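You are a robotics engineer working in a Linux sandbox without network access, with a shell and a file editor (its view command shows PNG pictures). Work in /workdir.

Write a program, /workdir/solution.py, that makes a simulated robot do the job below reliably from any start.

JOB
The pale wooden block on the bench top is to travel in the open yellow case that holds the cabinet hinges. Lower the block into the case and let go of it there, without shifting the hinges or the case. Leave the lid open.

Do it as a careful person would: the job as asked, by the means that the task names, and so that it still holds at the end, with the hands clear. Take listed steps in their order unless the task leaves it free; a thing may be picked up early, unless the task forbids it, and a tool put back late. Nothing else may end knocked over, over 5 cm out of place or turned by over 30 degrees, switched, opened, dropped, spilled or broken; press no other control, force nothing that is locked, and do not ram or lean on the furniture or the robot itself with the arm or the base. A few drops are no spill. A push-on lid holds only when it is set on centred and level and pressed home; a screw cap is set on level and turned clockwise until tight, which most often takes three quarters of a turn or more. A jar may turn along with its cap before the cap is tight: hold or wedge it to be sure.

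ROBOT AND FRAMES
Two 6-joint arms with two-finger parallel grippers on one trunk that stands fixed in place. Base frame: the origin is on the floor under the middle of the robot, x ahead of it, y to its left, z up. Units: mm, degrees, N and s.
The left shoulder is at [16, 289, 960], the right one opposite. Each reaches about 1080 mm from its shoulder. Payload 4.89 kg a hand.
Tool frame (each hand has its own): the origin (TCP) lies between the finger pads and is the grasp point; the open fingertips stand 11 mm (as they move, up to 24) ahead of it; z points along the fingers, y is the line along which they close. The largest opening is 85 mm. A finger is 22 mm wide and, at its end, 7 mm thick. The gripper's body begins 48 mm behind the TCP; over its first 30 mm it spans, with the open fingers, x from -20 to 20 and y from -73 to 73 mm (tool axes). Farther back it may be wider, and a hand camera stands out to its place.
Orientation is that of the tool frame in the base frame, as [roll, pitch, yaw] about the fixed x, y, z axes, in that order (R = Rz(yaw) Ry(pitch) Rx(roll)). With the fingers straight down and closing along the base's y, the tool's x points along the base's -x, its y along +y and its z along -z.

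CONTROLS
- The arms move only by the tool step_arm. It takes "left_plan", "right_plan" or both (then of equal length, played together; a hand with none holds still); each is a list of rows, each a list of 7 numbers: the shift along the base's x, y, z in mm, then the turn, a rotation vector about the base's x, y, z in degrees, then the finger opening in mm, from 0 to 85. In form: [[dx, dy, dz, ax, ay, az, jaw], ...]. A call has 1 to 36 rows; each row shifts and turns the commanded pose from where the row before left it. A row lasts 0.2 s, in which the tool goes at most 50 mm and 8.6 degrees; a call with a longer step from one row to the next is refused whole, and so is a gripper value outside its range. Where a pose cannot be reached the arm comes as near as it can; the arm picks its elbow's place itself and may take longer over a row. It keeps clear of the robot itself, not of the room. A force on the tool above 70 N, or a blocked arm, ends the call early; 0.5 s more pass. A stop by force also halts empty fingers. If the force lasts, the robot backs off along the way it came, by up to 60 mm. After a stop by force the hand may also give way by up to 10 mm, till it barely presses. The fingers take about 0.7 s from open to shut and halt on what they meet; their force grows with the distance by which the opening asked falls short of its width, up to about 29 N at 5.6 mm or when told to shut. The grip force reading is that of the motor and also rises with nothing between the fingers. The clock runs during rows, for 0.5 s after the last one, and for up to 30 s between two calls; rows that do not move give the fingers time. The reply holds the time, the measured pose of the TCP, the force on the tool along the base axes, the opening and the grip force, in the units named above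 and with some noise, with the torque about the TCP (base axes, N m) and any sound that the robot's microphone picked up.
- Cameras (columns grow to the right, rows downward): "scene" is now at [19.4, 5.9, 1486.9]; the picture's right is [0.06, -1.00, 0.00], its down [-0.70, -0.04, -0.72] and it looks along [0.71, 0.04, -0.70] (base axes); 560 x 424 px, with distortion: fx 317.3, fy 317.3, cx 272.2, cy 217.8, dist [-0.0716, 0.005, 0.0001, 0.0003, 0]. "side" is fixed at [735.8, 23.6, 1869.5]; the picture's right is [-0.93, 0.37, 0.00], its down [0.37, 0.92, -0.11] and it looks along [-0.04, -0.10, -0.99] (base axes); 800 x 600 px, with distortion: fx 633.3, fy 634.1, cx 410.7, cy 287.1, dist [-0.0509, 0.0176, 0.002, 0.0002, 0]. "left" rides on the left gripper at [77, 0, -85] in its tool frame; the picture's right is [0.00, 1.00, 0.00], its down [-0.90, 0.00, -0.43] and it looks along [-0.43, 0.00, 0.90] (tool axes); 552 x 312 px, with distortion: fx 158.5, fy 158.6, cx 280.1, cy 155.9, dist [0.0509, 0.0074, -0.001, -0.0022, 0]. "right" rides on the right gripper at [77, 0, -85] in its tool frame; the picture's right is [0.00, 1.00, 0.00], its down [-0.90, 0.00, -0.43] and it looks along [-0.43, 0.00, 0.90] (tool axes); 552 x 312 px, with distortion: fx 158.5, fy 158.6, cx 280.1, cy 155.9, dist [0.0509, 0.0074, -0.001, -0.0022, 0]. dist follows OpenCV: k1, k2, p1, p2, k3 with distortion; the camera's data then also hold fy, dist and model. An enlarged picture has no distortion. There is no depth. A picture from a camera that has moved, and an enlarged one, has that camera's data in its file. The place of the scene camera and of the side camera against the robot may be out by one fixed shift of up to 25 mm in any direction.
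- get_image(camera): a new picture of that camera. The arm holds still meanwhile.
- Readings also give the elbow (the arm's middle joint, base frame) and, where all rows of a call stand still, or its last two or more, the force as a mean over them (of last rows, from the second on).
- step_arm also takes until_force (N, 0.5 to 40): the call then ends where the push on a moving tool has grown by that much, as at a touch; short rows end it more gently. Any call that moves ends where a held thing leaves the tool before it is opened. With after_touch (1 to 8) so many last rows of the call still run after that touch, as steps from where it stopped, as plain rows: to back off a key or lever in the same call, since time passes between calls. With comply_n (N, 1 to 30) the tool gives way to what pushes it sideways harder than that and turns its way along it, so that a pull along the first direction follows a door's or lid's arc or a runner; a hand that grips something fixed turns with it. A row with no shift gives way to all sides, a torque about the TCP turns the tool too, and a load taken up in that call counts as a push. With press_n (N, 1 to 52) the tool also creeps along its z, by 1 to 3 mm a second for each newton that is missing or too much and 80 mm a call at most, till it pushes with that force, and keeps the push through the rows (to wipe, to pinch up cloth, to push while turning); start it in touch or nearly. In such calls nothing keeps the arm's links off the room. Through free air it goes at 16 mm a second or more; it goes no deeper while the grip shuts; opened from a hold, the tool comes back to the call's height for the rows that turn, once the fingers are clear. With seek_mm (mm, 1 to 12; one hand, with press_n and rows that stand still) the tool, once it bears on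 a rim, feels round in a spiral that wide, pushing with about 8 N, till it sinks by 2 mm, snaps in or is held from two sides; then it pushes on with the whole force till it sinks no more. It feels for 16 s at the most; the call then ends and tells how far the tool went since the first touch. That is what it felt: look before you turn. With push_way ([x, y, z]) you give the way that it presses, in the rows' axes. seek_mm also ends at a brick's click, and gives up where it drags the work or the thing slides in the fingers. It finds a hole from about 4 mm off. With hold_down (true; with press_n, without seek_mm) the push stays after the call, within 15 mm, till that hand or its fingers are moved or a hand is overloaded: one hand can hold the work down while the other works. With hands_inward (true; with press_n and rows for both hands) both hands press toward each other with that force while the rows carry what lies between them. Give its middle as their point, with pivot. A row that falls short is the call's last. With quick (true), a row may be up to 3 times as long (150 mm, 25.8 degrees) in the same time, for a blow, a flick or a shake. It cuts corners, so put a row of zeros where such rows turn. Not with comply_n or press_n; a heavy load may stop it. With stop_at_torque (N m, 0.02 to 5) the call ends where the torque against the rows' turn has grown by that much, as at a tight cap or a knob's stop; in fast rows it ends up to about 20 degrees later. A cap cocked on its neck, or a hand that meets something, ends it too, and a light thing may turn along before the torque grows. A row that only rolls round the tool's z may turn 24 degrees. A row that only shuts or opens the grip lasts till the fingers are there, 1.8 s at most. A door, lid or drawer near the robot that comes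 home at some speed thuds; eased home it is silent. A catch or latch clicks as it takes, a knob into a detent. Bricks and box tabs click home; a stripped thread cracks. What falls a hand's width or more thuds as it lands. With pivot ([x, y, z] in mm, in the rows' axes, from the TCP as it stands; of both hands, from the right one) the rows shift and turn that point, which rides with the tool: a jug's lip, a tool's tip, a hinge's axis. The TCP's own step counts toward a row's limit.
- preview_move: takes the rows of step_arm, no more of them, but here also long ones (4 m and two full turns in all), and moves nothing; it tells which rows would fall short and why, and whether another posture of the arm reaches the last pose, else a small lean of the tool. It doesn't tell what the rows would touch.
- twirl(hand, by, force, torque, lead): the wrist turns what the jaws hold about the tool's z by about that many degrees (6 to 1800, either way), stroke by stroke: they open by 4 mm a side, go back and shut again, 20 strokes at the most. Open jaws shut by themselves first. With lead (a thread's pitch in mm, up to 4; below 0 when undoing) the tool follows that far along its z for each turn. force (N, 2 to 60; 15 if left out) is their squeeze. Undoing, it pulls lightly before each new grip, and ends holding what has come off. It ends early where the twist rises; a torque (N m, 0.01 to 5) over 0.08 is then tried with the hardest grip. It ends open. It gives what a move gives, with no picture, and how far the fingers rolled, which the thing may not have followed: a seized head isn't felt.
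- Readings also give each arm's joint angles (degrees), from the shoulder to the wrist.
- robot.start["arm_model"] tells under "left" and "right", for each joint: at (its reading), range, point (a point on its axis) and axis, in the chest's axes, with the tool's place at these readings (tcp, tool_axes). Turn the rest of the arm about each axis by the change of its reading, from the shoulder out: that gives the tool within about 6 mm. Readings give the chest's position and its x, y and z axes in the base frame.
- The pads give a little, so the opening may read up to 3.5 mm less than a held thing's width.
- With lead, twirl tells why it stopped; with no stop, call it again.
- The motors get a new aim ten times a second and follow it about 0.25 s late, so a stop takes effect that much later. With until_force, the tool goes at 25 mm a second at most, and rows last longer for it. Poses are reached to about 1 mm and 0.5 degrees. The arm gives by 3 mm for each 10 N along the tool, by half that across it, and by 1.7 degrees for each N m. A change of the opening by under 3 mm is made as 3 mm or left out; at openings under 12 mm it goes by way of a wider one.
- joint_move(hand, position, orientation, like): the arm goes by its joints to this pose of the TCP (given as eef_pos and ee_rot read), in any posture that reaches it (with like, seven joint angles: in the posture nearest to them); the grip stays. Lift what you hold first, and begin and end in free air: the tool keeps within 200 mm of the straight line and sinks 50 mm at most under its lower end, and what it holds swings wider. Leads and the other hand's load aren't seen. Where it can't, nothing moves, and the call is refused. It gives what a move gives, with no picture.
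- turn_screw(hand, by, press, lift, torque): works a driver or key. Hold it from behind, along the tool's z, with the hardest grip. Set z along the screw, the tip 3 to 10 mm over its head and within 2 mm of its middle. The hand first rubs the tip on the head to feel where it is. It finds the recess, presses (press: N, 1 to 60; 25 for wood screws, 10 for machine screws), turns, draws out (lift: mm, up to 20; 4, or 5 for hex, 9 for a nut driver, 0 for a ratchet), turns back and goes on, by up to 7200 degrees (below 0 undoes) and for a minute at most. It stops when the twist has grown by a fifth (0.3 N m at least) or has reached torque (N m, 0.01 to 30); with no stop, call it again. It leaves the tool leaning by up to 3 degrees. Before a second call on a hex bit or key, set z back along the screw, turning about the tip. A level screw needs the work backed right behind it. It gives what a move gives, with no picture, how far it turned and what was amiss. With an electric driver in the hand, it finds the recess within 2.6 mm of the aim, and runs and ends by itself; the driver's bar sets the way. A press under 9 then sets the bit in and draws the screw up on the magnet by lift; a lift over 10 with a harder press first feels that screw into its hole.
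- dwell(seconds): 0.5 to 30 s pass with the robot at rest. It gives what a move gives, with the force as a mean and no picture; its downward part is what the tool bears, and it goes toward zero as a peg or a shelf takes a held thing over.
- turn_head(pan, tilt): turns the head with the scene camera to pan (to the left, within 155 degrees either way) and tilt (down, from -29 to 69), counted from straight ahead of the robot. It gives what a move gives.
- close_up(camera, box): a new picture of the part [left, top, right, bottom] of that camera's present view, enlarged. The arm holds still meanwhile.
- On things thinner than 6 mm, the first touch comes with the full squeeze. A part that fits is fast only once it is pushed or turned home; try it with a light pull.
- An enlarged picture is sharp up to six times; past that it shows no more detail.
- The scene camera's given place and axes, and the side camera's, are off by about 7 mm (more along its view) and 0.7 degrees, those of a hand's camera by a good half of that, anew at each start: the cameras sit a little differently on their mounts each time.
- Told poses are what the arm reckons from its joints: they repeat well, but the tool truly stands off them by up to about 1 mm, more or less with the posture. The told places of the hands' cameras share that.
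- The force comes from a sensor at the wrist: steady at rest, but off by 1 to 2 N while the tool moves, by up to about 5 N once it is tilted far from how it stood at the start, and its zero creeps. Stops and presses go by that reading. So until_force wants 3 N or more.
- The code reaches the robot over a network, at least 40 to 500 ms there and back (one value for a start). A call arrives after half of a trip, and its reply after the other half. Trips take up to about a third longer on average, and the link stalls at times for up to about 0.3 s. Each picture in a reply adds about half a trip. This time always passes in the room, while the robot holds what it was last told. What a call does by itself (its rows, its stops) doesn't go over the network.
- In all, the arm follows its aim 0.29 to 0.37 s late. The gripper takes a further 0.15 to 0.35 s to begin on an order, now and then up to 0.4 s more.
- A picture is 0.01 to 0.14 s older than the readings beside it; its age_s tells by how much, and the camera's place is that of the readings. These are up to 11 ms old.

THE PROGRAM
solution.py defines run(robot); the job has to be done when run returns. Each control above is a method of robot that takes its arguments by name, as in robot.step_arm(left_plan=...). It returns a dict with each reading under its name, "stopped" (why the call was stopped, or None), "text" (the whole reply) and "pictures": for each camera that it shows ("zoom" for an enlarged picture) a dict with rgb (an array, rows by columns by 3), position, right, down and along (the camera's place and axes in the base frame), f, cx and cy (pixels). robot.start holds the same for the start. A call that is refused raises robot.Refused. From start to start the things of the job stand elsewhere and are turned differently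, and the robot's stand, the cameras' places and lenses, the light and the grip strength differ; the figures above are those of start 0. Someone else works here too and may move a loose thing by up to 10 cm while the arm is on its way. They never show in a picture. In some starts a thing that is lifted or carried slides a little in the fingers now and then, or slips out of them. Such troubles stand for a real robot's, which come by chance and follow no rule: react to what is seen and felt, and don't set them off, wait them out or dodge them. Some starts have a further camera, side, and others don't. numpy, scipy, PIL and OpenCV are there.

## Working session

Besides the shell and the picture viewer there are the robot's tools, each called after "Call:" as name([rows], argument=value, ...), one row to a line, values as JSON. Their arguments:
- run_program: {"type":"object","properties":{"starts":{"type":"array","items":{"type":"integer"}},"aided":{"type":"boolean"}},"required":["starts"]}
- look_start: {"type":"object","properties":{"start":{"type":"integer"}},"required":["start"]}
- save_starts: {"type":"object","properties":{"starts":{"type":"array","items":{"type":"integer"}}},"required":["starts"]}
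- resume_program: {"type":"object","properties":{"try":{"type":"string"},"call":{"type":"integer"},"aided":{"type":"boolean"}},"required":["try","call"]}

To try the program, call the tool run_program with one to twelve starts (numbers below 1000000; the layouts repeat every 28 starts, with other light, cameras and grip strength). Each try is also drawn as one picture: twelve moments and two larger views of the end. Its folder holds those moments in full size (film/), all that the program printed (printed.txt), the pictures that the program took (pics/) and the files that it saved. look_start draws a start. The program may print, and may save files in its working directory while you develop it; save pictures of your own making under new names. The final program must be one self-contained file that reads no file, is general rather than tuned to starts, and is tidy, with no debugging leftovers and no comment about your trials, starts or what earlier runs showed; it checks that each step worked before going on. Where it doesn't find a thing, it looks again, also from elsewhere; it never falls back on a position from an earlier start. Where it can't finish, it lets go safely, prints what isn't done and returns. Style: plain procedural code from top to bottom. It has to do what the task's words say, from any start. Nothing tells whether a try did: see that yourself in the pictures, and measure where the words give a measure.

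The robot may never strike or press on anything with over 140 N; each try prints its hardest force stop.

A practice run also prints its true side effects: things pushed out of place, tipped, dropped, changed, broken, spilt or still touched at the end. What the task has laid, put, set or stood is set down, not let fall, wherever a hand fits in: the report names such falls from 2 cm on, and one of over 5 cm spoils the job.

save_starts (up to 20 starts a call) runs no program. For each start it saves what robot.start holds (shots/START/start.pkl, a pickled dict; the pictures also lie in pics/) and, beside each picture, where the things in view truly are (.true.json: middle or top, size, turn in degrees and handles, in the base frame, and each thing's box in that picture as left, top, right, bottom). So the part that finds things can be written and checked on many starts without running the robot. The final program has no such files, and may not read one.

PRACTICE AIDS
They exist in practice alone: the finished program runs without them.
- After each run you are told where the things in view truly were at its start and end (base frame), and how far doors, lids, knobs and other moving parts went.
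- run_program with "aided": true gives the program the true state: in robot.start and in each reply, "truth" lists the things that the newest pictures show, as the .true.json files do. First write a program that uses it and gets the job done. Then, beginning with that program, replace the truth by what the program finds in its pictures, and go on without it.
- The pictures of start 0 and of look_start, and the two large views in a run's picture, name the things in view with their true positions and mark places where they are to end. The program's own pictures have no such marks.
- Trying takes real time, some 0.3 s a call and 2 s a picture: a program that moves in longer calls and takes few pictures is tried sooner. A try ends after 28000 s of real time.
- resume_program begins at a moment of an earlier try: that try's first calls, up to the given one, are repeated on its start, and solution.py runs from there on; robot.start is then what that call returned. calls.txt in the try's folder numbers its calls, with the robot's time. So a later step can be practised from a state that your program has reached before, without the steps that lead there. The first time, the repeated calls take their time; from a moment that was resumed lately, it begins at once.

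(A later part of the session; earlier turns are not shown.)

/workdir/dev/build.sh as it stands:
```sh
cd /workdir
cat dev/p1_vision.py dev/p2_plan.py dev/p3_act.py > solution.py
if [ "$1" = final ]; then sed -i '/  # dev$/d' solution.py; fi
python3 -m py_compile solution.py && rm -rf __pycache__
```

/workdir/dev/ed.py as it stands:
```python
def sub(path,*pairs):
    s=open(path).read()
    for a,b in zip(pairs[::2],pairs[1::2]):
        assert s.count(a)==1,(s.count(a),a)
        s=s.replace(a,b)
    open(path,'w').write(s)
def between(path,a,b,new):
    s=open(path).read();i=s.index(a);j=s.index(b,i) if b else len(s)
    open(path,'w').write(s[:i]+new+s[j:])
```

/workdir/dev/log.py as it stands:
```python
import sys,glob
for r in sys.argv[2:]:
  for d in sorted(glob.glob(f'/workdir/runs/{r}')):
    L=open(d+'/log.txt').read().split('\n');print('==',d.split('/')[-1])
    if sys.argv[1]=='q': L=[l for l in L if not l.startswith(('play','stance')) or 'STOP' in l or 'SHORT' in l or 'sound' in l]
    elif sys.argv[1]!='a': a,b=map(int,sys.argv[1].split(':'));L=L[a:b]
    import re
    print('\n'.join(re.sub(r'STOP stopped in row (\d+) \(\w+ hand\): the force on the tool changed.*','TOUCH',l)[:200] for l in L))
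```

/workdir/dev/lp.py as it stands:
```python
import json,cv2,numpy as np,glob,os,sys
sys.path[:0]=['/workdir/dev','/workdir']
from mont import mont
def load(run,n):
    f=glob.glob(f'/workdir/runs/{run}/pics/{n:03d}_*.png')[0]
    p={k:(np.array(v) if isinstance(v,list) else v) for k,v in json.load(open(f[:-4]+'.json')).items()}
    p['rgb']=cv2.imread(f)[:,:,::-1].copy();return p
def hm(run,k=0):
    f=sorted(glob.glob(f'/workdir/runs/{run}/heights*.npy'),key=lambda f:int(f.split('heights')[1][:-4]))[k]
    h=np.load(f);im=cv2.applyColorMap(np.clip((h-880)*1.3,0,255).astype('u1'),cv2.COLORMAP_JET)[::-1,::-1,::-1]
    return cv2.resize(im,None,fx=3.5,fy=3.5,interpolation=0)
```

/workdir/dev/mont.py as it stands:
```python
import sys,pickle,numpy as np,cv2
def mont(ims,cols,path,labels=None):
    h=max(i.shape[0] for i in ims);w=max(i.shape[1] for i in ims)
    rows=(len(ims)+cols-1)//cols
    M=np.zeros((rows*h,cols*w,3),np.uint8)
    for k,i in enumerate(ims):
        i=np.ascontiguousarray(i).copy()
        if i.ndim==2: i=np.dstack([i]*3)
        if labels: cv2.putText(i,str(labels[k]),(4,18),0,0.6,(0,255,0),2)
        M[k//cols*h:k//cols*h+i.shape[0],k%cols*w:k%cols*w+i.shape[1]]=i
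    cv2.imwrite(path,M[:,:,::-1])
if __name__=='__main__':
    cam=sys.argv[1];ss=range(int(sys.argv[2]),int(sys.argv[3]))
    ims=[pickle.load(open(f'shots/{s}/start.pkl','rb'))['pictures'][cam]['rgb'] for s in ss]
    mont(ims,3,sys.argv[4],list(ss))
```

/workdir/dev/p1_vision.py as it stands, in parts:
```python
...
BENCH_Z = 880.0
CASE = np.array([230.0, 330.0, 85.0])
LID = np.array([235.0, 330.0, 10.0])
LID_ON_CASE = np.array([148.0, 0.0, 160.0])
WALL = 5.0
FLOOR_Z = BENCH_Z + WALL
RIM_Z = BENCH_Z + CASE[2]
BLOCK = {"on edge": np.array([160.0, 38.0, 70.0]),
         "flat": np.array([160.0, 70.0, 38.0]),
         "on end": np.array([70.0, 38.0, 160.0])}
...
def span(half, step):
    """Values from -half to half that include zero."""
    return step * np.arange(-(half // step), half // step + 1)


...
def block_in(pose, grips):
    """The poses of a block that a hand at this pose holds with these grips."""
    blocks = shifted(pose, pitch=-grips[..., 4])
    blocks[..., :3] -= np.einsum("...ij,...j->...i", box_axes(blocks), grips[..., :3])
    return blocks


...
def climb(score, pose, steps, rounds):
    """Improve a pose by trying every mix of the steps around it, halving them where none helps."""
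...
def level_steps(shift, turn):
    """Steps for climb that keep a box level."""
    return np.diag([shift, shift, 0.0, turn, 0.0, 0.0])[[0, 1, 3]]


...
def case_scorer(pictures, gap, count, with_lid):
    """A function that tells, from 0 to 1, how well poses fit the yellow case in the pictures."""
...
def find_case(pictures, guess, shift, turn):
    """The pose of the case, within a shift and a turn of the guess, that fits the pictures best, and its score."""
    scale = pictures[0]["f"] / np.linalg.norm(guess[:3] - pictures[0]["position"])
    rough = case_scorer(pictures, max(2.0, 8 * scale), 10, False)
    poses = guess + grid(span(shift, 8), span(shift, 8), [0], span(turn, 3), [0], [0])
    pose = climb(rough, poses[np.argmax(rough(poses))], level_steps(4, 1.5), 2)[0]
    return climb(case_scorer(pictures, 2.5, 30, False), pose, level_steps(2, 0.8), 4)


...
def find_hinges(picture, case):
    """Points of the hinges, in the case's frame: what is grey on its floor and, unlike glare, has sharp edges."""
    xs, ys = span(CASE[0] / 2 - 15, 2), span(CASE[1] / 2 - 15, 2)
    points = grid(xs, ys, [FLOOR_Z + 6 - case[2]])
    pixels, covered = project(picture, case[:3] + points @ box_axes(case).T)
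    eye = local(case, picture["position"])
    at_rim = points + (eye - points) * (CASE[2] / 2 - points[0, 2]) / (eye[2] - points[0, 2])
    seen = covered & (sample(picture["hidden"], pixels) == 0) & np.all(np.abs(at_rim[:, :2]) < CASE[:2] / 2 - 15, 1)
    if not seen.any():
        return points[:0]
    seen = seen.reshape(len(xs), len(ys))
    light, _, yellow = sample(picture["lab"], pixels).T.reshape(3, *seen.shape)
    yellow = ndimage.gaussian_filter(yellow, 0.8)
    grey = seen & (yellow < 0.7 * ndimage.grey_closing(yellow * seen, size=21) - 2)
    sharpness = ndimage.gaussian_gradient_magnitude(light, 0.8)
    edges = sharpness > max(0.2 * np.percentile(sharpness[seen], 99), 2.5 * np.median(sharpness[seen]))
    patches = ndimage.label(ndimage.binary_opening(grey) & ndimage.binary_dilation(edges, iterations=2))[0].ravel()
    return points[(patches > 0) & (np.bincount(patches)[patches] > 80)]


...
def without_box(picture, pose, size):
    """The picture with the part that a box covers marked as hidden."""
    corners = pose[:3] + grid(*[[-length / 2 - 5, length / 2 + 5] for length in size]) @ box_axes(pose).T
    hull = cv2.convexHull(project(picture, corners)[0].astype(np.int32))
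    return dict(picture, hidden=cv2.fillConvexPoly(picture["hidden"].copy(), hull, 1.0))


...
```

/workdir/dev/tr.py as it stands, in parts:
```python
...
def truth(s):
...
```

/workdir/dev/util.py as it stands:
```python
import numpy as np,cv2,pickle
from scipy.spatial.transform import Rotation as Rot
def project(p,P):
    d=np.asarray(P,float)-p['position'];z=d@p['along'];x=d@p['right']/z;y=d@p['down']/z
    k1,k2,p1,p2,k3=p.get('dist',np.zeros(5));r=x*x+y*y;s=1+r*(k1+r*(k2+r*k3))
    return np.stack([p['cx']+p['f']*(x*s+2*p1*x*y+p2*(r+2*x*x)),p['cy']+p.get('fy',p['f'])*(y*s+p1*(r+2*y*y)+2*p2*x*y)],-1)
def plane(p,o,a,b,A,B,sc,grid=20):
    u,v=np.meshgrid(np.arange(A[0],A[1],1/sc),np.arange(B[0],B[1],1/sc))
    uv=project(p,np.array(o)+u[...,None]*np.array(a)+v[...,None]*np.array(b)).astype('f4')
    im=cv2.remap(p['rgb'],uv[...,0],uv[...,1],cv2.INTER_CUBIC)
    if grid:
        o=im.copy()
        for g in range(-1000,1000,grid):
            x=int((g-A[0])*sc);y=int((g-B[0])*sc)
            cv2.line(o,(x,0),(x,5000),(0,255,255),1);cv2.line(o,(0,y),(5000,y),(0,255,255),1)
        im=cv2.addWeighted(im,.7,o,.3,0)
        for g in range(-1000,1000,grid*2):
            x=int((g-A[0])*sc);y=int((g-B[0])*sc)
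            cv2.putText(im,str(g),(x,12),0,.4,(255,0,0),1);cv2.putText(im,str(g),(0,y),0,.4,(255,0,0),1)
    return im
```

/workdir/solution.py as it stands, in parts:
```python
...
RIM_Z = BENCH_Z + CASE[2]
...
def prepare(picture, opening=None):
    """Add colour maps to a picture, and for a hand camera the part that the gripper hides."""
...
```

Call:
run_program(starts=[2,9,17,26])

```text
start 2: the program ran to its end; ended at 64 s after 30 calls; force stops 0; side effects: none; picture: runs/008_start2/film.png
truly, at the start (base frame, mm): cleat block middle [868.0, 290.0, 915.0], turned 154.0 degrees; hinge case top [796.0, -250.0, 885.0], turned -90.0 degrees; hinge case right latch middle [640.0, -363.0, 930.0], turned to 60.0 degrees (shut 0.0, open 60.0); hinge case left latch middle [640.0, -137.0, 930.0], turned to 60.0 degrees (shut 0.0, open 60.0); vise handle middle [545.0, 450.0, 942.0], turned to 0.0 degrees (shut 0.0, open 2700.0); hinge case middle [773.0, -250.0, 922.0], turned -90.0 degrees
truly, at the end (base frame, mm): cleat block middle [754.0, -220.0, 920.0], turned 90.0 degrees; hinge case top [796.0, -250.0, 885.0], turned -90.0 degrees; vise handle middle [545.0, 450.0, 942.0], turned to 0.0 degrees (shut 0.0, open 2700.0); vise jaw middle [678.0, 450.0, 953.0], slid to 0.0 (shut 0.0, open 45.0); hinge case right latch middle [640.0, -363.0, 930.0], turned to 60.0 degrees (shut 0.0, open 60.0)
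truly, parts that move: hinge case right latch turns from 0 (shut) to 60 (open) degrees: 60 at the start, 60 to 60 on the way, 60 at the end; hinge case left latch turns from 0 (shut) to 60 (open) degrees: 60 at the start, 60 to 60 on the way, 60 at the end; vise handle turns from 0 (shut) to 2700 (open) degrees: 0 at the start, 0 to 0 on the way, 0 at the end; vise jaw slides from 0 (shut) to 45 (open) mm: 0 at the start, 0 to 0 on the way, 0 at the end; hinge case lid turns from 0 (shut) to 100 (open) degrees: 100 at the start, 100 to 100 on the way, 100 at the end; palm sander switch turns from -24 (shut) to 24 (open) degrees: -24 at the start, -24 to -24 on the way, -24 at the end; sander pad turns from 0 (shut) to 360 (open) degrees: 0 at the start, 0 to 0 on the way, 0 at the end
Done: the block stands in the case, beside the hinges.

start 9: the program ran to its end; ended at 147 s after 70 calls; force stops 0; side effects: none; picture: runs/008_start9/film.png
truly, at the start (base frame, mm): cleat block middle [763.0, 401.0, 915.0], turned 163.0 degrees; hinge case top [805.0, -150.0, 885.0], turned -90.0 degrees; hinge case right latch middle [649.0, -263.0, 930.0], turned to 60.0 degrees (shut 0.0, open 60.0); hinge case left latch middle [649.0, -37.0, 930.0], turned to 60.0 degrees (shut 0.0, open 60.0); vise handle middle [545.0, 550.0, 942.0], turned to 0.0 degrees (shut 0.0, open 2700.0); hinge case middle [782.0, -150.0, 922.0], turned -90.0 degrees; vise jaw middle [678.0, 550.0, 953.0], slid to 0.0 (shut 0.0, open 45.0); cabinet hinge middle [833.0, -262.0, 895.0], turned -92.0 degrees; cabinet hinge middle [836.0, -190.0, 895.0], turned -91.0 degrees
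truly, at the end (base frame, mm): cleat block middle [753.0, -119.0, 920.0], turned 86.0 degrees; hinge case top [805.0, -150.0, 885.0], turned -90.0 degrees; vise handle middle [545.0, 550.0, 942.0], turned to 0.0 degrees (shut 0.0, open 2700.0); vise jaw middle [678.0, 550.0, 953.0], slid to 0.0 (shut 0.0, open 45.0)
truly, parts that move: hinge case right latch turns from 0 (shut) to 60 (open) degrees: 60 at the start, 60 to 60 on the way, 60 at the end; hinge case left latch turns from 0 (shut) to 60 (open) degrees: 60 at the start, 60 to 60 on the way, 60 at the end; vise handle turns from 0 (shut) to 2700 (open) degrees: 0 at the start, 0 to 0 on the way, 0 at the end; vise jaw slides from 0 (shut) to 45 (open) mm: 0 at the start, 0 to 0 on the way, 0 at the end; hinge case lid turns from 0 (shut) to 100 (open) degrees: 100 at the start, 100 to 100 on the way, 100 at the end; palm sander switch turns from -24 (shut) to 24 (open) degrees: -24 at the start, -24 to -24 on the way, -24 at the end; sander pad turns from 0 (shut) to 360 (open) degrees: 0 at the start, 0 to 0 on the way, 0 at the end
Done: the block stands in the case, beside the hinges.

start 17: the program ran to its end; ended at 74 s after 33 calls; force stops 0; side effects: none; picture: runs/008_start17/film.png
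truly, at the start (base frame, mm): cleat block middle [1025.0, 243.0, 915.0], turned 10.0 degrees; hinge case top [960.0, -37.0, 885.0], turned -90.0 degrees; hinge case left latch middle [804.0, 76.0, 930.0], turned to 60.0 degrees (shut 0.0, open 60.0); vise handle middle [645.0, 550.0, 942.0], turned to 0.0 degrees (shut 0.0, open 2700.0)
truly, at the end (base frame, mm): cleat block middle [902.0, -3.0, 904.0], turned -90.0 degrees; hinge case top [960.0, -37.0, 885.0], turned -90.0 degrees; vise handle middle [645.0, 550.0, 942.0], turned to 0.0 degrees (shut 0.0, open 2700.0)
truly, parts that move: hinge case left latch turns from 0 (shut) to 60 (open) degrees: 60 at the start, 60 to 60 on the way, 60 at the end; vise handle turns from 0 (shut) to 2700 (open) degrees: 0 at the start, 0 to 0 on the way, 0 at the end; hinge case lid turns from 0 (shut) to 100 (open) degrees: 100 at the start, 100 to 100 on the way, 100 at the end; hinge case right latch turns from 0 (shut) to 60 (open) degrees: 60 at the start, 60 to 60 on the way, 60 at the end; sander pad turns from 0 (shut) to 360 (open) degrees: 0 at the start, 0 to 0 on the way, 0 at the end; vise jaw slides from 0 (shut) to 45 (open) mm: 0 at the start, 0 to 0 on the way, 0 at the end; palm sander switch turns from -24 (shut) to 24 (open) degrees: -24 at the start, -24 to -24 on the way, -24 at the end
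Done: the block stands in the case, beside the hinges.

start 26: the program ran to its end; ended at 142 s after 59 calls; force stops 0; side effects: none; picture: runs/008_start26/film.png
truly, at the start (base frame, mm): cleat block middle [953.0, 188.0, 915.0], turned -94.0 degrees; hinge case top [960.0, -199.0, 885.0], turned -90.0 degrees; hinge case right latch middle [804.0, -312.0, 930.0], turned to 60.0 degrees (shut 0.0, open 60.0); hinge case left latch middle [804.0, -86.0, 930.0], turned to 60.0 degrees (shut 0.0, open 60.0); vise handle middle [645.0, 450.0, 942.0], turned to 0.0 degrees (shut 0.0, open 2700.0)
truly, at the end (base frame, mm): cleat block middle [908.0, -231.0, 920.0], turned 90.0 degrees; hinge case top [960.0, -199.0, 885.0], turned -90.0 degrees; vise handle middle [645.0, 450.0, 942.0], turned to 0.0 degrees (shut 0.0, open 2700.0)
truly, parts that move: hinge case right latch turns from 0 (shut) to 60 (open) degrees: 60 at the start, 60 to 60 on the way, 60 at the end; hinge case left latch turns from 0 (shut) to 60 (open) degrees: 60 at the start, 60 to 60 on the way, 60 at the end; vise handle turns from 0 (shut) to 2700 (open) degrees: 0 at the start, 0 to 0 on the way, 0 at the end; hinge case lid turns from 0 (shut) to 100 (open) degrees: 100 at the start, 100 to 100 on the way, 100 at the end; nailer safety nose slides from 0 (shut) to 5 (open) mm: -0 at the start, -0 to -0 on the way, -0 at the end; vise jaw slides from 0 (shut) to 45 (open) mm: 0 at the start, 0 to 0 on the way, 0 at the end; sander pad turns from 0 (shut) to 360 (open) degrees: 0 at the start, 0 to 0 on the way, 0 at the end; palm sander switch turns from -24 (shut) to 24 (open) degrees: -24 at the start, -24 to -24 on the way, -24 at the end
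Done: the block stands in the case, beside the hinges.
```

```bash
cd /workdir; python3 dev/log.py q '008_start2' '008_start9' '008_start26'; python3 dev/log.py a 008_start17; ls runs/008_start17/pics | grep png | tr '\n' ' '
```

```text
== 008_start2
case [ 785. -252.] [ 800. -250. 922.5 -0.1 0. 0. ] 0.82 hinges 2771 [-22.]
head error [17. 1. -7.]
head fits [879. 289. 915. 155. 0. 0.] 0.66 [1011. -558. 915. 116.5 0. 0. ] 0.32
above [879. 289.] [869. 289.5 915. 154.5 0. 0. ] on edge 0.71
grasp left [869. 289.5 941. 334.5 30. 0. ] 0.00
hover [868.5 289.5 915. 154. 0. 0. ] 0.74
final grasp left [868.5 289.5 941. 334. 30. 0. ] 0.00
low [0.4 0.2 0. ] -0.50 0.59
closed [0. 0.8 4.6] 0.58
grip [-1. 26. 33.] 0.69 was [ 0. 26. 30.] 0.65
case held [ 2. 2. -0.4] 0.71
grip [ 3. 33.1 19.5] 0.64 was [-1. 26. 33.] 0.64
case held [ 1.5 -2.5 0.7] 0.54
seat [ 754.2 -220.7 920. -89.8 0. 0. ] [-49.2 30. -2.5]
play l [ 754.4 -219.8 945.9 -89.6 33. 0.1] 38. [ 2.4 -0.1 -4.1] 53.60 TOUCH
grip [-1. 24.7 34.8] 0.58 was [-1. 26. 33.] 0.57
set down True -0.10 gap -0.10 pitch 0.00
check [-48.2 31.5 -2.5] -0.75 [-1.5 1. 0. ] 0.57

== 008_start9
case [ 802. -134.] [ 810.2 -147.8 922.5 0.4 0. 0. ] 0.72 hinges 3169 [-22.]
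head error [ 11. -14. -24.]
head fits [753. 372. 915. 0. 0. 0.] 0.33 [882.5 77.5 915. 35.5 0. 0. ] 0.46
above [882.5 77.5] [957.5 82. 915. 93.5 0. 0. ] on edge 0.36
above [740. 300.] [762. 397. 915. 163.5 0. 0. ] on edge 0.70
grasp left [762. 397. 941. 163.5 10. 0. ] 47.82
hover [761.5 396.5 915. 163. 0. 0. ] 0.69
final grasp left [761.5 396.5 941. 163. 0. 0. ] 20.00
low [-1. -0.3 0. ] 0.50 0.70
closed [ 1.1 -4.1 1.1] 0.42
grip [ 1.1 24.7 2.8] 0.58 was [ 1.1 26. 0. ] 0.56
case held [96.8 2.8 0.6] 0.74
rest [827. 115. 915. 180. 0. 0.]
grip [ 1.1 25.4 4.8] 0.51 was [ 1.1 26. 0. ] 0.47
play l [ 826.6 114.8 949.8 -179.8 4.9 0.2] 38. [-0.4 0. -1.7] 54.40 TOUCH
play l [ 825.6 114.5 947.2 -179.7 4.8 -0.1] 38. [ 0.4 1. -2. ] 55.80 TOUCH
play l [ 826. 114.6 944.8 -179.8 4.8 -0.1] 38. [-0.4 0.4 -1.6] 57.20 TOUCH
grip [-0.4 21.1 13.8] 0.54 was [ 1.1 25.4 4.8] 0.24
set down True 4.36 gap -3.57 pitch -8.95
play l [827.3 115.3 956.7 179.8 13.7 2.8] 38. [-0.5 0.2 -2.2] 63.60 TOUCH
play l [827.4 115.3 951.2 179.8 13.4 1.3] 38. [ 0.6 0.8 -2.2] 65.10 TOUCH
play l [828.2 114.6 947.9 179.9 13.7 0.1] 38. [-0.3 0.2 -2. ] 66.60 TOUCH
play l [827.4 115.3 943.4 179.9 13.7 0.2] 38. [ 0.1 0.3 -2. ] 68.20 TOUCH
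grip [-5.1 26.4 17.2] 0.55 was [-0.4 21.1 13.8] 0.19
set down True 7.27 gap -3.20 pitch -3.55
above [808.9 122.3] [822.4 113.8 915. 0.5 0. 0. ] on edge 0.71
grasp left [822.4 113.8 941. 0.5 40. 0. ] 0.00
hover [821.4 112.3 915. 0.5 0. 0. ] 0.64
final grasp left [821.4 112.3 941. 0.5 40. 0. ] 0.00
low [-1.5 0. 0. ] 0.50 0.51
closed [-0.8 2.1 4.6] 0.60
grip [-11.8 21.1 45.5] 0.60 was [-0.8 26. 40. ] 0.59
case held [-101. -6.2 -4.4] 0.59
grip [-14.8 39.9 21.5] 0.62 was [-0.8 26. 40. ] 0.58
case held [-0.5 -1. -0.4] 0.53
seat [ 752.8 -118.8 920. -93.7 0. 0. ] [-54.8 30. -2.5]
play l [ 753.7 -104. 969.4 -93.7 21.2 0.2] 38. [ 0.8 1. -1. ] 120.10 TOUCH
play l [ 753.7 -103.8 968.9 -93.8 21.5 0.2] 38. [ 0.8 0.4 -1. ] 121.60 TOUCH
grip [ 1.2 24.3 38.8] 0.54 was [-14.8 39.9 21.5] 0.26
set down True 9.02 gap 2.33 pitch -17.25
play l [ 753. -119.7 962.6 -93.9 38.9 0.2] 38. [ 1.4 0.8 -0.9] 131.90 TOUCH
play l [ 752.1 -120. 958.3 -93.9 38.9 0.2] 38. [ 1.1 0.9 -0.2] 133.40 TOUCH
play l [ 753.1 -120.2 954. -93.8 39. 0.1] 38. [0.9 1.3 2.4] 135.00 TOUCH
play l [ 752.7 -119.8 954. -93.5 39. 0.1] 38. [0.1 1.5 2.7] 136.40 TOUCH
grip [ 1.2 31.1 38.8] 0.52 was [ 1.2 24.3 38.8] 0.26
set down True 9.69 gap 2.58 pitch 0.25
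check [-54.2 28.5 -2.5] -0.25 [1.5 0.6 0. ] 0.53

== 008_start26
case [ 971. -170.] [ 958.5 -198.8 922.5 0. 0. 0. ] 0.55 hinges 2518 [-22.]
head error [-12. -29. -24.]
head fits [940. 180.5 915. 86. 0. 0. ] 0.66 [919. 45. 915. 89. 0. 0.] 0.52
above [940. 180.5] [953. 186. 915. 87. 0. 0.] on edge 0.56
grasp left [953. 186. 941. 274. 35. 0.] 143.05
hover [951.5 186. 915. 86. 0. 0. ] 0.70
final grasp left [951.5 186. 941. 273. 35. 0. ] 143.05
low [1.5 0.1 0. ] 0.50 0.46
closed [-3.4 1. 12. ] 0.51
rest [878.5 61.2 915. 0. 0. 0. ]
grip [-4.4 24.7 38.8] 0.55 was [-3.4 26. 35. ] 0.51
play l [874.3 61.1 944.7 0.1 38.8 0. ] 38.1 [ 1.7 -0.4 -2.9] 59.80 TOUCH
play l [873.7 60.8 939.9 0. 39.1 -0.1] 38.1 [ 1.1 -0.5 0.3] 61.50 TOUCH
grip [-7.1 21.7 45.5] 0.55 was [-4.4 24.7 38.8] 0.51
set down True 0.21 gap -6.36 pitch -6.40
play l [871.9 60.6 948.1 -0. 45.5 -0.1] 38.1 [ 2.1 -0.9 -2.3] 68.00 TOUCH
play l [871.2 61.3 943. -0. 45.5 -0.1] 38.1 [ 2. -0.4 -2. ] 69.60 TOUCH
play l [871.2 61.2 940.8 -0. 45.5 -0.1] 38.1 [ 2.3 -0.7 -2.1] 71.00 TOUCH
grip [-5.6 25.4 43. ] 0.54 was [-7.1 21.7 45.5] 0.43
set down True 4.11 gap -2.86 pitch 2.50
above [871.1 61.4] [868.1 58.4 915. -2. 0. 0. ] on edge 0.66
grasp right [868.1 58.4 941. -2. 20. 0. ] 0.00
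hover [870.1 65.4 915. -0.5 0. 0. ] 0.75
final grasp right [870.1 65.4 941. -0.5 20. 0. ] 0.00
low [-0.5 -0.5 0. ] 0.50 0.66
closed [-0.6 -3.1 0.5] 0.54
grip [-1.1 30.7 14.8] 0.58 was [-0.6 26. 20. ] 0.54
case held [ 9.5 -2.5 0.8] 0.82
grip [-0.6 27.9 15.8] 0.58 was [-1.1 30.7 14.8] 0.58
case held [-2. 1.5 -0.8] 0.67
seat [ 908.2 -229.8 920. 90. 0. 0. ] [-57.8 -30. -2.5]
play r [ 908.7 -231.8 951.8 90.2 15. -0.3] 38.1 [-0.1 0.9 -2.4] 131.40 TOUCH
grip [ 0.9 25.8 13.2] 0.56 was [-1.1 30.7 14.8] 0.52
set down True 1.11 gap 3.53 pitch 1.75
check [-58.8 -34. -2.5] -0.50 [-4. 1. 0.] 0.50

== 008_start17
play l [ 398.9 539.5 1259.5 179.8 -0.2 0.2] 85.1 [ 0.1 -0.4 0. ] 2.90
play r [ 399.7 -540.2 1260.8 -180. -0.1 -0.1] 85.1 [-0.3 -0.3 -0.4] 5.80
play l [ 881.5 117.9 1110. -89.5 29.9 -0.3] 85.1 [-0.5 1.7 0.3] 13.00
case [952. -32.] [956.2 -39.5 922.5 0.2 0. 0. ] 0.51 hinges 2948 [-16.]
head error [ 5. -8. -19.]
head fits [1030. 238.5 915. 10.5 0. 0. ] 0.76 [1109.5 -507.5 915. 108.5 0. 0. ] 0.30
play l [ 821.9 280.2 1190.4 180. -26.8 -0.2] 85.1 [ 0.5 -0.3 0. ] 20.00
stance on edge [1019. 242.5 915. 9.5 0. 0. ] 0.69
stance flat [1048.5 239. 899. 0.5 0. 0. ] 0.42
stance on end [978. 237. 960. 15.5 0. 0. ] 0.45
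above [1030. 238.5] [1019. 242.5 915. 9.5 0. 0. ] on edge 0.69
grasp left [1019. 242.5 941. 9.5 40. 0. ] 0.00
play l [1019.6 242.3 1051.6 9.7 40. 0.5] 70.3 [ 0.4 -1. -0.4] 29.10
hover [1032. 239. 915. 10. 0. 0.] 0.79
final grasp left [1032. 239. 941. 10. 40. 0.] 0.00
play l [1031.9 238.9 1031.4 9.7 40. -0.1] 70.3 [ 0.3 -1. -0.2] 31.00
play l [1031.8 239.1 986.3 10.2 40.1 -0.1] 70.3 [ 0.6 -1.1 0.1] 33.70
low [-1.4 0.8 0. ] 0.00 0.55
play l [1032. 239.2 940.3 9.7 40.1 -0.1] 70.3 [ 0.8 -1. -0.2] 36.90
play l [1032. 239.5 940.2 9.7 40.1 -0.1] 38. [ 1.2 -1. -0.1] 38.80
closed [-0.4 3.2 0.2] 0.56
play l [1031.8 239.7 985.2 9.7 40.1 -0.1] 38. [ 0.6 -1.1 -2.5] 41.10
play l [ 861.5 222. 1066.4 -108.3 39.7 -0. ] 38. [-0.2 1.5 -2.1] 49.20
play l [ 909.1 205.2 1071.1 -89.9 40.1 0.1] 38. [ 0.3 1.5 -2.3] 50.70
grip [ 3.1 30.9 30.5] 0.67 was [-0.4 26. 40. ] 0.65
case held [ 5. 2.5 -4.8] 0.59
play l [ 918.6 11.9 1060.4 -94.3 40. 12. ] 38. [ 0.1 1.3 -2.5] 53.80
grip [ 2.6 21.5 39. ] 0.63 was [-0.4 26. 40. ] 0.59
case held [ 7.8 -6.8 4.2] 0.47
seat [922.6 -13.5 920. -90.4 0. 0. ] [-46.6 30. -2.5]
play l [ 922.6 -15.4 1056.4 -90.6 38.9 12.1] 38. [-0.1 1.6 -2.2] 55.80
play l [922.6 -17.1 957.4 -90.5 39. 1.5] 38. [ 0.2 1.2 -2.1] 60.90 TOUCH
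play l [923.2 -15.9 951.2 -90.3 38.5 0.6] 38. [-0.1 1.6 -0.4] 62.40 TOUCH
play l [922.2 -16.4 951.7 -90.1 38.6 0.1] 38. [ 0.1 1.3 -0.5] 63.60 TOUCH
grip [ 2.1 28.2 35.5] 0.58 was [ 2.6 21.5 39. ] 0.52
set down True 10.20 gap -0.95 pitch 3.10
play l [922.1 -15.7 951.2 -90.1 39.2 -0.4] 46.9 [-0.1 1.3 0.3] 65.60
play l [ 922.6 -15.9 1066.7 -90.5 38.8 11.8] 46.5 [ 0.1 1.3 -0.4] 68.30
check [-53.1 32. -2.5] 1.75 [-2. -6.5 0. ] 0.45
play l [ 399.7 539.7 1260. -179.7 0.1 0.4] 46.5 [ 0.4 -0.5 -0.1] 73.60

000_left.png 000_right.png 000_scene.png 000_side.png 005_scene.png 006_zoom.png 007_zoom.png 010_left.png 013_left.png 016_left.png 019_left.png 023_left.png 028_left.png 030_left.png 037_left.png 041_left.png 
```

View /workdir/runs/008_start17/film.png

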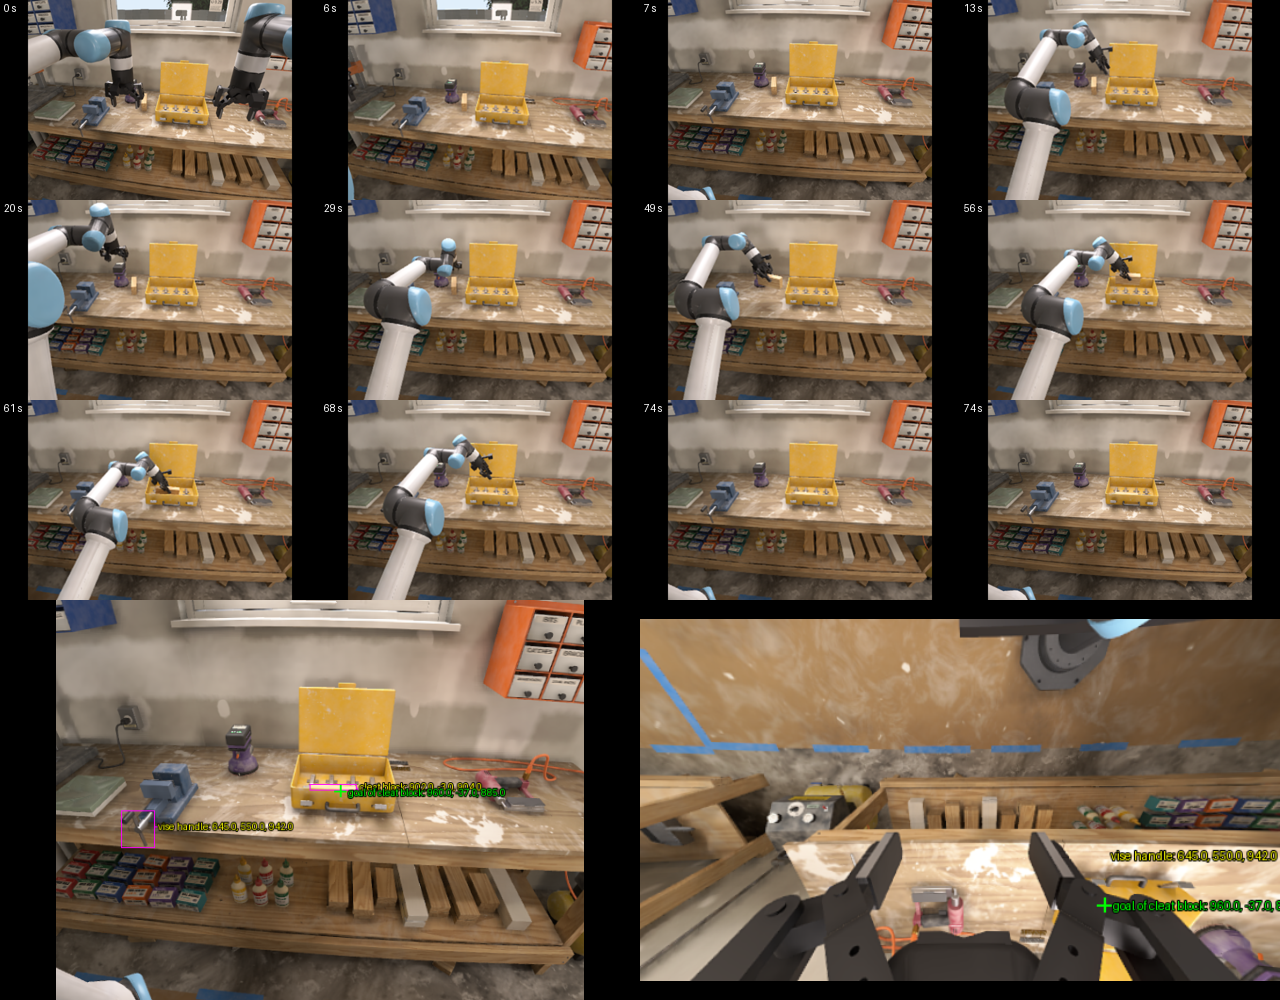

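```bash
cd /workdir; for s in 2 9 26; do ls runs/008_start$s/pics | grep png | grep -v '^00' | tr '\n' ' '; echo; done; cat > dev/t6.py <<'EOF'
import sys;sys.path[:0]=['dev','.']
from solution import *
from lp import *
from tr import truth
from util import plane
ims=[];lab=[]
for r,n in [a.split(':') for a in sys.argv[1:]]:
    s=int(r.split('start')[1])%28;t=truth(s);case=np.r_[t['case']['top'][:2],922.5,0,0,0]
    p=prepare(load(r,int(n)),85)
    im=plane(p,[*case[:2],RIM_Z],[0,1,0],[1,0,0],(-200,200),(-150,140),1.4,0)
    for y in range(-165,166,30):
        for x in (-115,115): cv2.circle(im,(int((y+200)*1.4),int((x+150)*1.4)),1,(255,0,0),-1)
    for x in range(-115,116,23):
        for y in (-165,165): cv2.circle(im,(int((y+200)*1.4),int((x+150)*1.4)),1,(255,0,0),-1)
    ims+=[im];lab+=[r+':'+n]
mont(ims,3,'dev/a.png',lab)
EOF
python3 dev/t6.py 008_start17:10 008_start17:28 008_start17:30 008_start2:10 008_start2:27 008_start2:29 008_start9:10 008_start9:29 008_start26:10 2>&1 | tail -3
```

```text
010_left.png 013_left.png 016_left.png 019_left.png 023_left.png 027_left.png 029_left.png 034_left.png 037_left.png 
010_left.png 013_left.png 015_left.png 018_left.png 022_left.png 026_left.png 030_left.png 032_left.png 039_left.png 048_left.png 053_left.png 056_left.png 060_left.png 064_left.png 069_left.png 072_left.png 077_left.png 086_left.png 090_left.png 
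010_right.png 014_left.png 017_left.png 021_left.png 025_left.png 030_left.png 035_left.png 043_left.png 049_left.png 054_right.png 058_right.png 062_right.png 067_right.png 069_right.png 073_right.png 077_right.png 
    f=glob.glob(f'/workdir/runs/{run}/pics/{n:03d}_*.png')[0]
      ~~~~~~~~~~~~~~~~~~~~~~~~~~~~~~~~~~~~~~~~~~~~~~~~~~~~^^^
IndexError: list index out of range
```

```bash
cd /workdir; python3 dev/t6.py 008_start17:10 008_start17:28 008_start17:30 008_start2:10 008_start2:27 008_start2:29 008_start9:10 008_start9:26 008_start26:10 2>&1 | tail -3
```

```text
(no output)
```

View /workdir/dev/a.png

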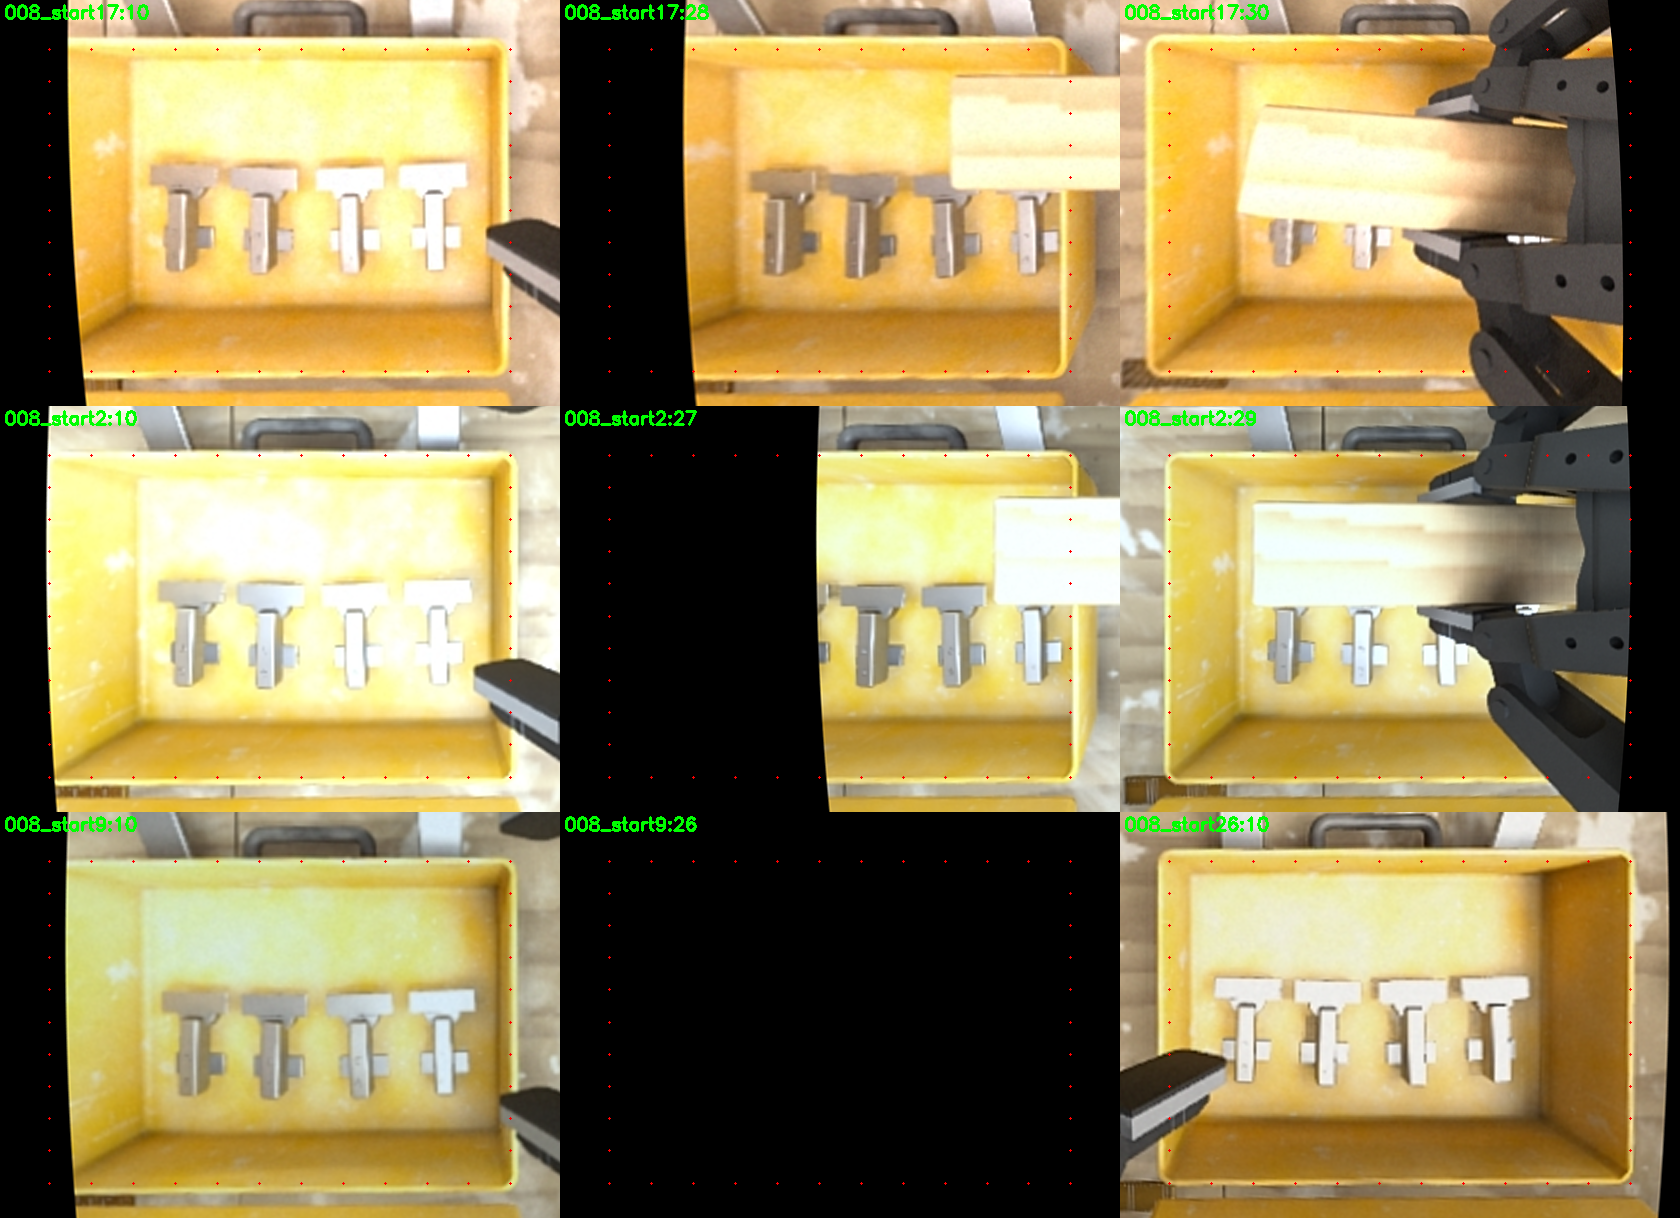

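```bash
cd /workdir; python3 - <<'EOF'
import sys;sys.path[:0]=['dev']
from ed import *
sub('dev/p1_vision.py','CASE = np.array([230.0, 330.0, 85.0])','CASE = np.array([240.0, 340.0, 85.0])','WALL = 5.0\nFLOOR_Z = BENCH_Z + WALL','WALL = 10.0\nFLOOR_Z = BENCH_Z + 5',
'span(CASE[0] / 2 - 15, 2), span(CASE[1] / 2 - 15, 2)','span(CASE[0] / 2 - 20, 2), span(CASE[1] / 2 - 20, 2)','< CASE[:2] / 2 - 15, 1)','< CASE[:2] / 2 - 20, 1)',
'''    return climb(case_scorer(pictures, 2.5, 30, False), pose, level_steps(2, 0.8), 4)
''','''    pose, score = climb(case_scorer(pictures, 2.5, 30, False), pose, np.diag([2, 2, 2, 0.8, 0, 0])[:4], 4)
    print('z', pose[2]-guess[2], end=' ')  # dev
    return np.r_[pose[:2], guess[2], pose[3:]], score
''')
EOF
sh dev/build.sh; cat > dev/t7.py <<'EOF'
import sys;sys.path[:0]=['dev','.']
from solution import *
from lp import *
from tr import truth
np.set_printoptions(suppress=True,precision=1,linewidth=200)
def pose_of(p):
    # tool pose from the camera's told place
    R=np.stack([p['right'],p['down'],p['along']],1);c,s=0.9026,0.4305
    T=R@np.array([[0,-c,-s],[1,0,0],[0,-s,c]]).T
    U,_,V=np.linalg.svd(T);T=U@V
    h,l,d=Rotation.from_matrix(T*[1,-1,-1]).as_euler('ZXY',degrees=True)
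    return np.r_[p['position']-T@[77,0,-85],h,-d,l]
if __name__=='__main__':
  for r,first,held in (('008_start17',10,[28,30]),('008_start2',10,[27,29]),('008_start9',10,[30]),('008_start9',10,[69,72]),('008_start26',10,[67,69])):
    s=int(r.split('start')[1])%28;t=truth(s);case=np.r_[t['case']['top'][:2],922.5,0,0,0]
    c,sc=find_case([prepare(load(r,first),85)],case+[9,9,0,0,0,0],24,6);print(r,(c-case)[[0,1,3]],round(sc,2))
    ps=[]
    for n in held:
        p=prepare(load(r,n),38);q=pose_of(p);p=without_box(p,block_in(q,np.array([0,0,26,0,q[4],0])),BLOCK['on edge']);ps.append(p)
        c,sc=find_case(ps,case+[3,3,0,0,0,0],112 if len(ps)==1 else 16,15 if len(ps)==1 else 3);print('   ',n,q,(c-case)[[0,1,3]],round(sc,2))
EOF
python3 dev/t7.py
```

```text
z -1.75 008_start17 [ 1.  -7.2  0.1] 0.81
z 3.0     28 [ 909.   204.6 1071.   -89.9   40.1    0.1] [ -1. -12.   0.] 0.84
z 2.25     30 [ 918.5   11.  1060.8  -94.4   40.    12. ] [ -2.  -11.   -0.7] 0.78
z -8.25 008_start2 [ 5.8 -3.8  0. ] 0.78
z -7.0     27 [ 751.7   -5.  1071.3  -90.    29.8   -0.1] [ 4.2 -5.2  0.2] 0.86
z -7.5     29 [ 753.8 -216.9 1060.3  -90.1   33.     0.1] [ 3.8 -4.2 -0.4] 0.82
z -7.0 008_start9 [ 5.5 -2.   0.1] 0.77
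z -2.0     30 [ 745.1   96.  1071.6  -89.7    0.2    0.1] [ 6.  -1.   0.8] 0.74
z -7.0 008_start9 [ 5.5 -2.   0.1] 0.77
z -4.25     69 [ 854.3   97.5 1072.1  -88.4   40.3   -0. ] [ 2.8 -7.  -0. ] 0.82
z -4.5     72 [ 759.9 -119.2 1061.7  -93.4   40.4   -0.2] [ 3.  -5.2  0.4] 0.8
z -1.75 008_start26 [-2.2 -3.   0. ] 0.81
z -2.0     67 [ 857.8  -35.4 1071.1   90.1   20.1    0.2] [ 1.5 -7.5  0.8] 0.82
z 0.25     69 [ 909.  -233.1 1066.4   90.5   14.4   -4.2] [-3.  -5.5 -0.1] 0.8
```

```bash
cd /workdir; sed -i "/print('z', pose/d" dev/p1_vision.py; sh dev/build.sh; cat > dev/t8.py <<'EOF'
import sys;sys.path[:0]=['dev','.']
from solution import *
from lp import *
from t7 import pose_of
np.set_printoptions(suppress=True,precision=1,linewidth=200)
ims=[];lab=[]
for r,ns in (('008_start17',[23,28,30,37]),('008_start2',[23,27,29,34]),('008_start9',[26,30,32,39]),('008_start9',[64,69,72,86]),('008_start26',[25,30,35,43]),('008_start26',[62,67,69,73])):
    for n in ns:
        p=load(r,n);ims.append(cv2.resize(p['rgb'][:,150:410],None,fx=1,fy=1));lab.append(f'{r[9:]}:{n}')
mont(ims,8,'dev/a.png',lab)
EOF
python3 dev/t8.py
```

```text
(no output)
```

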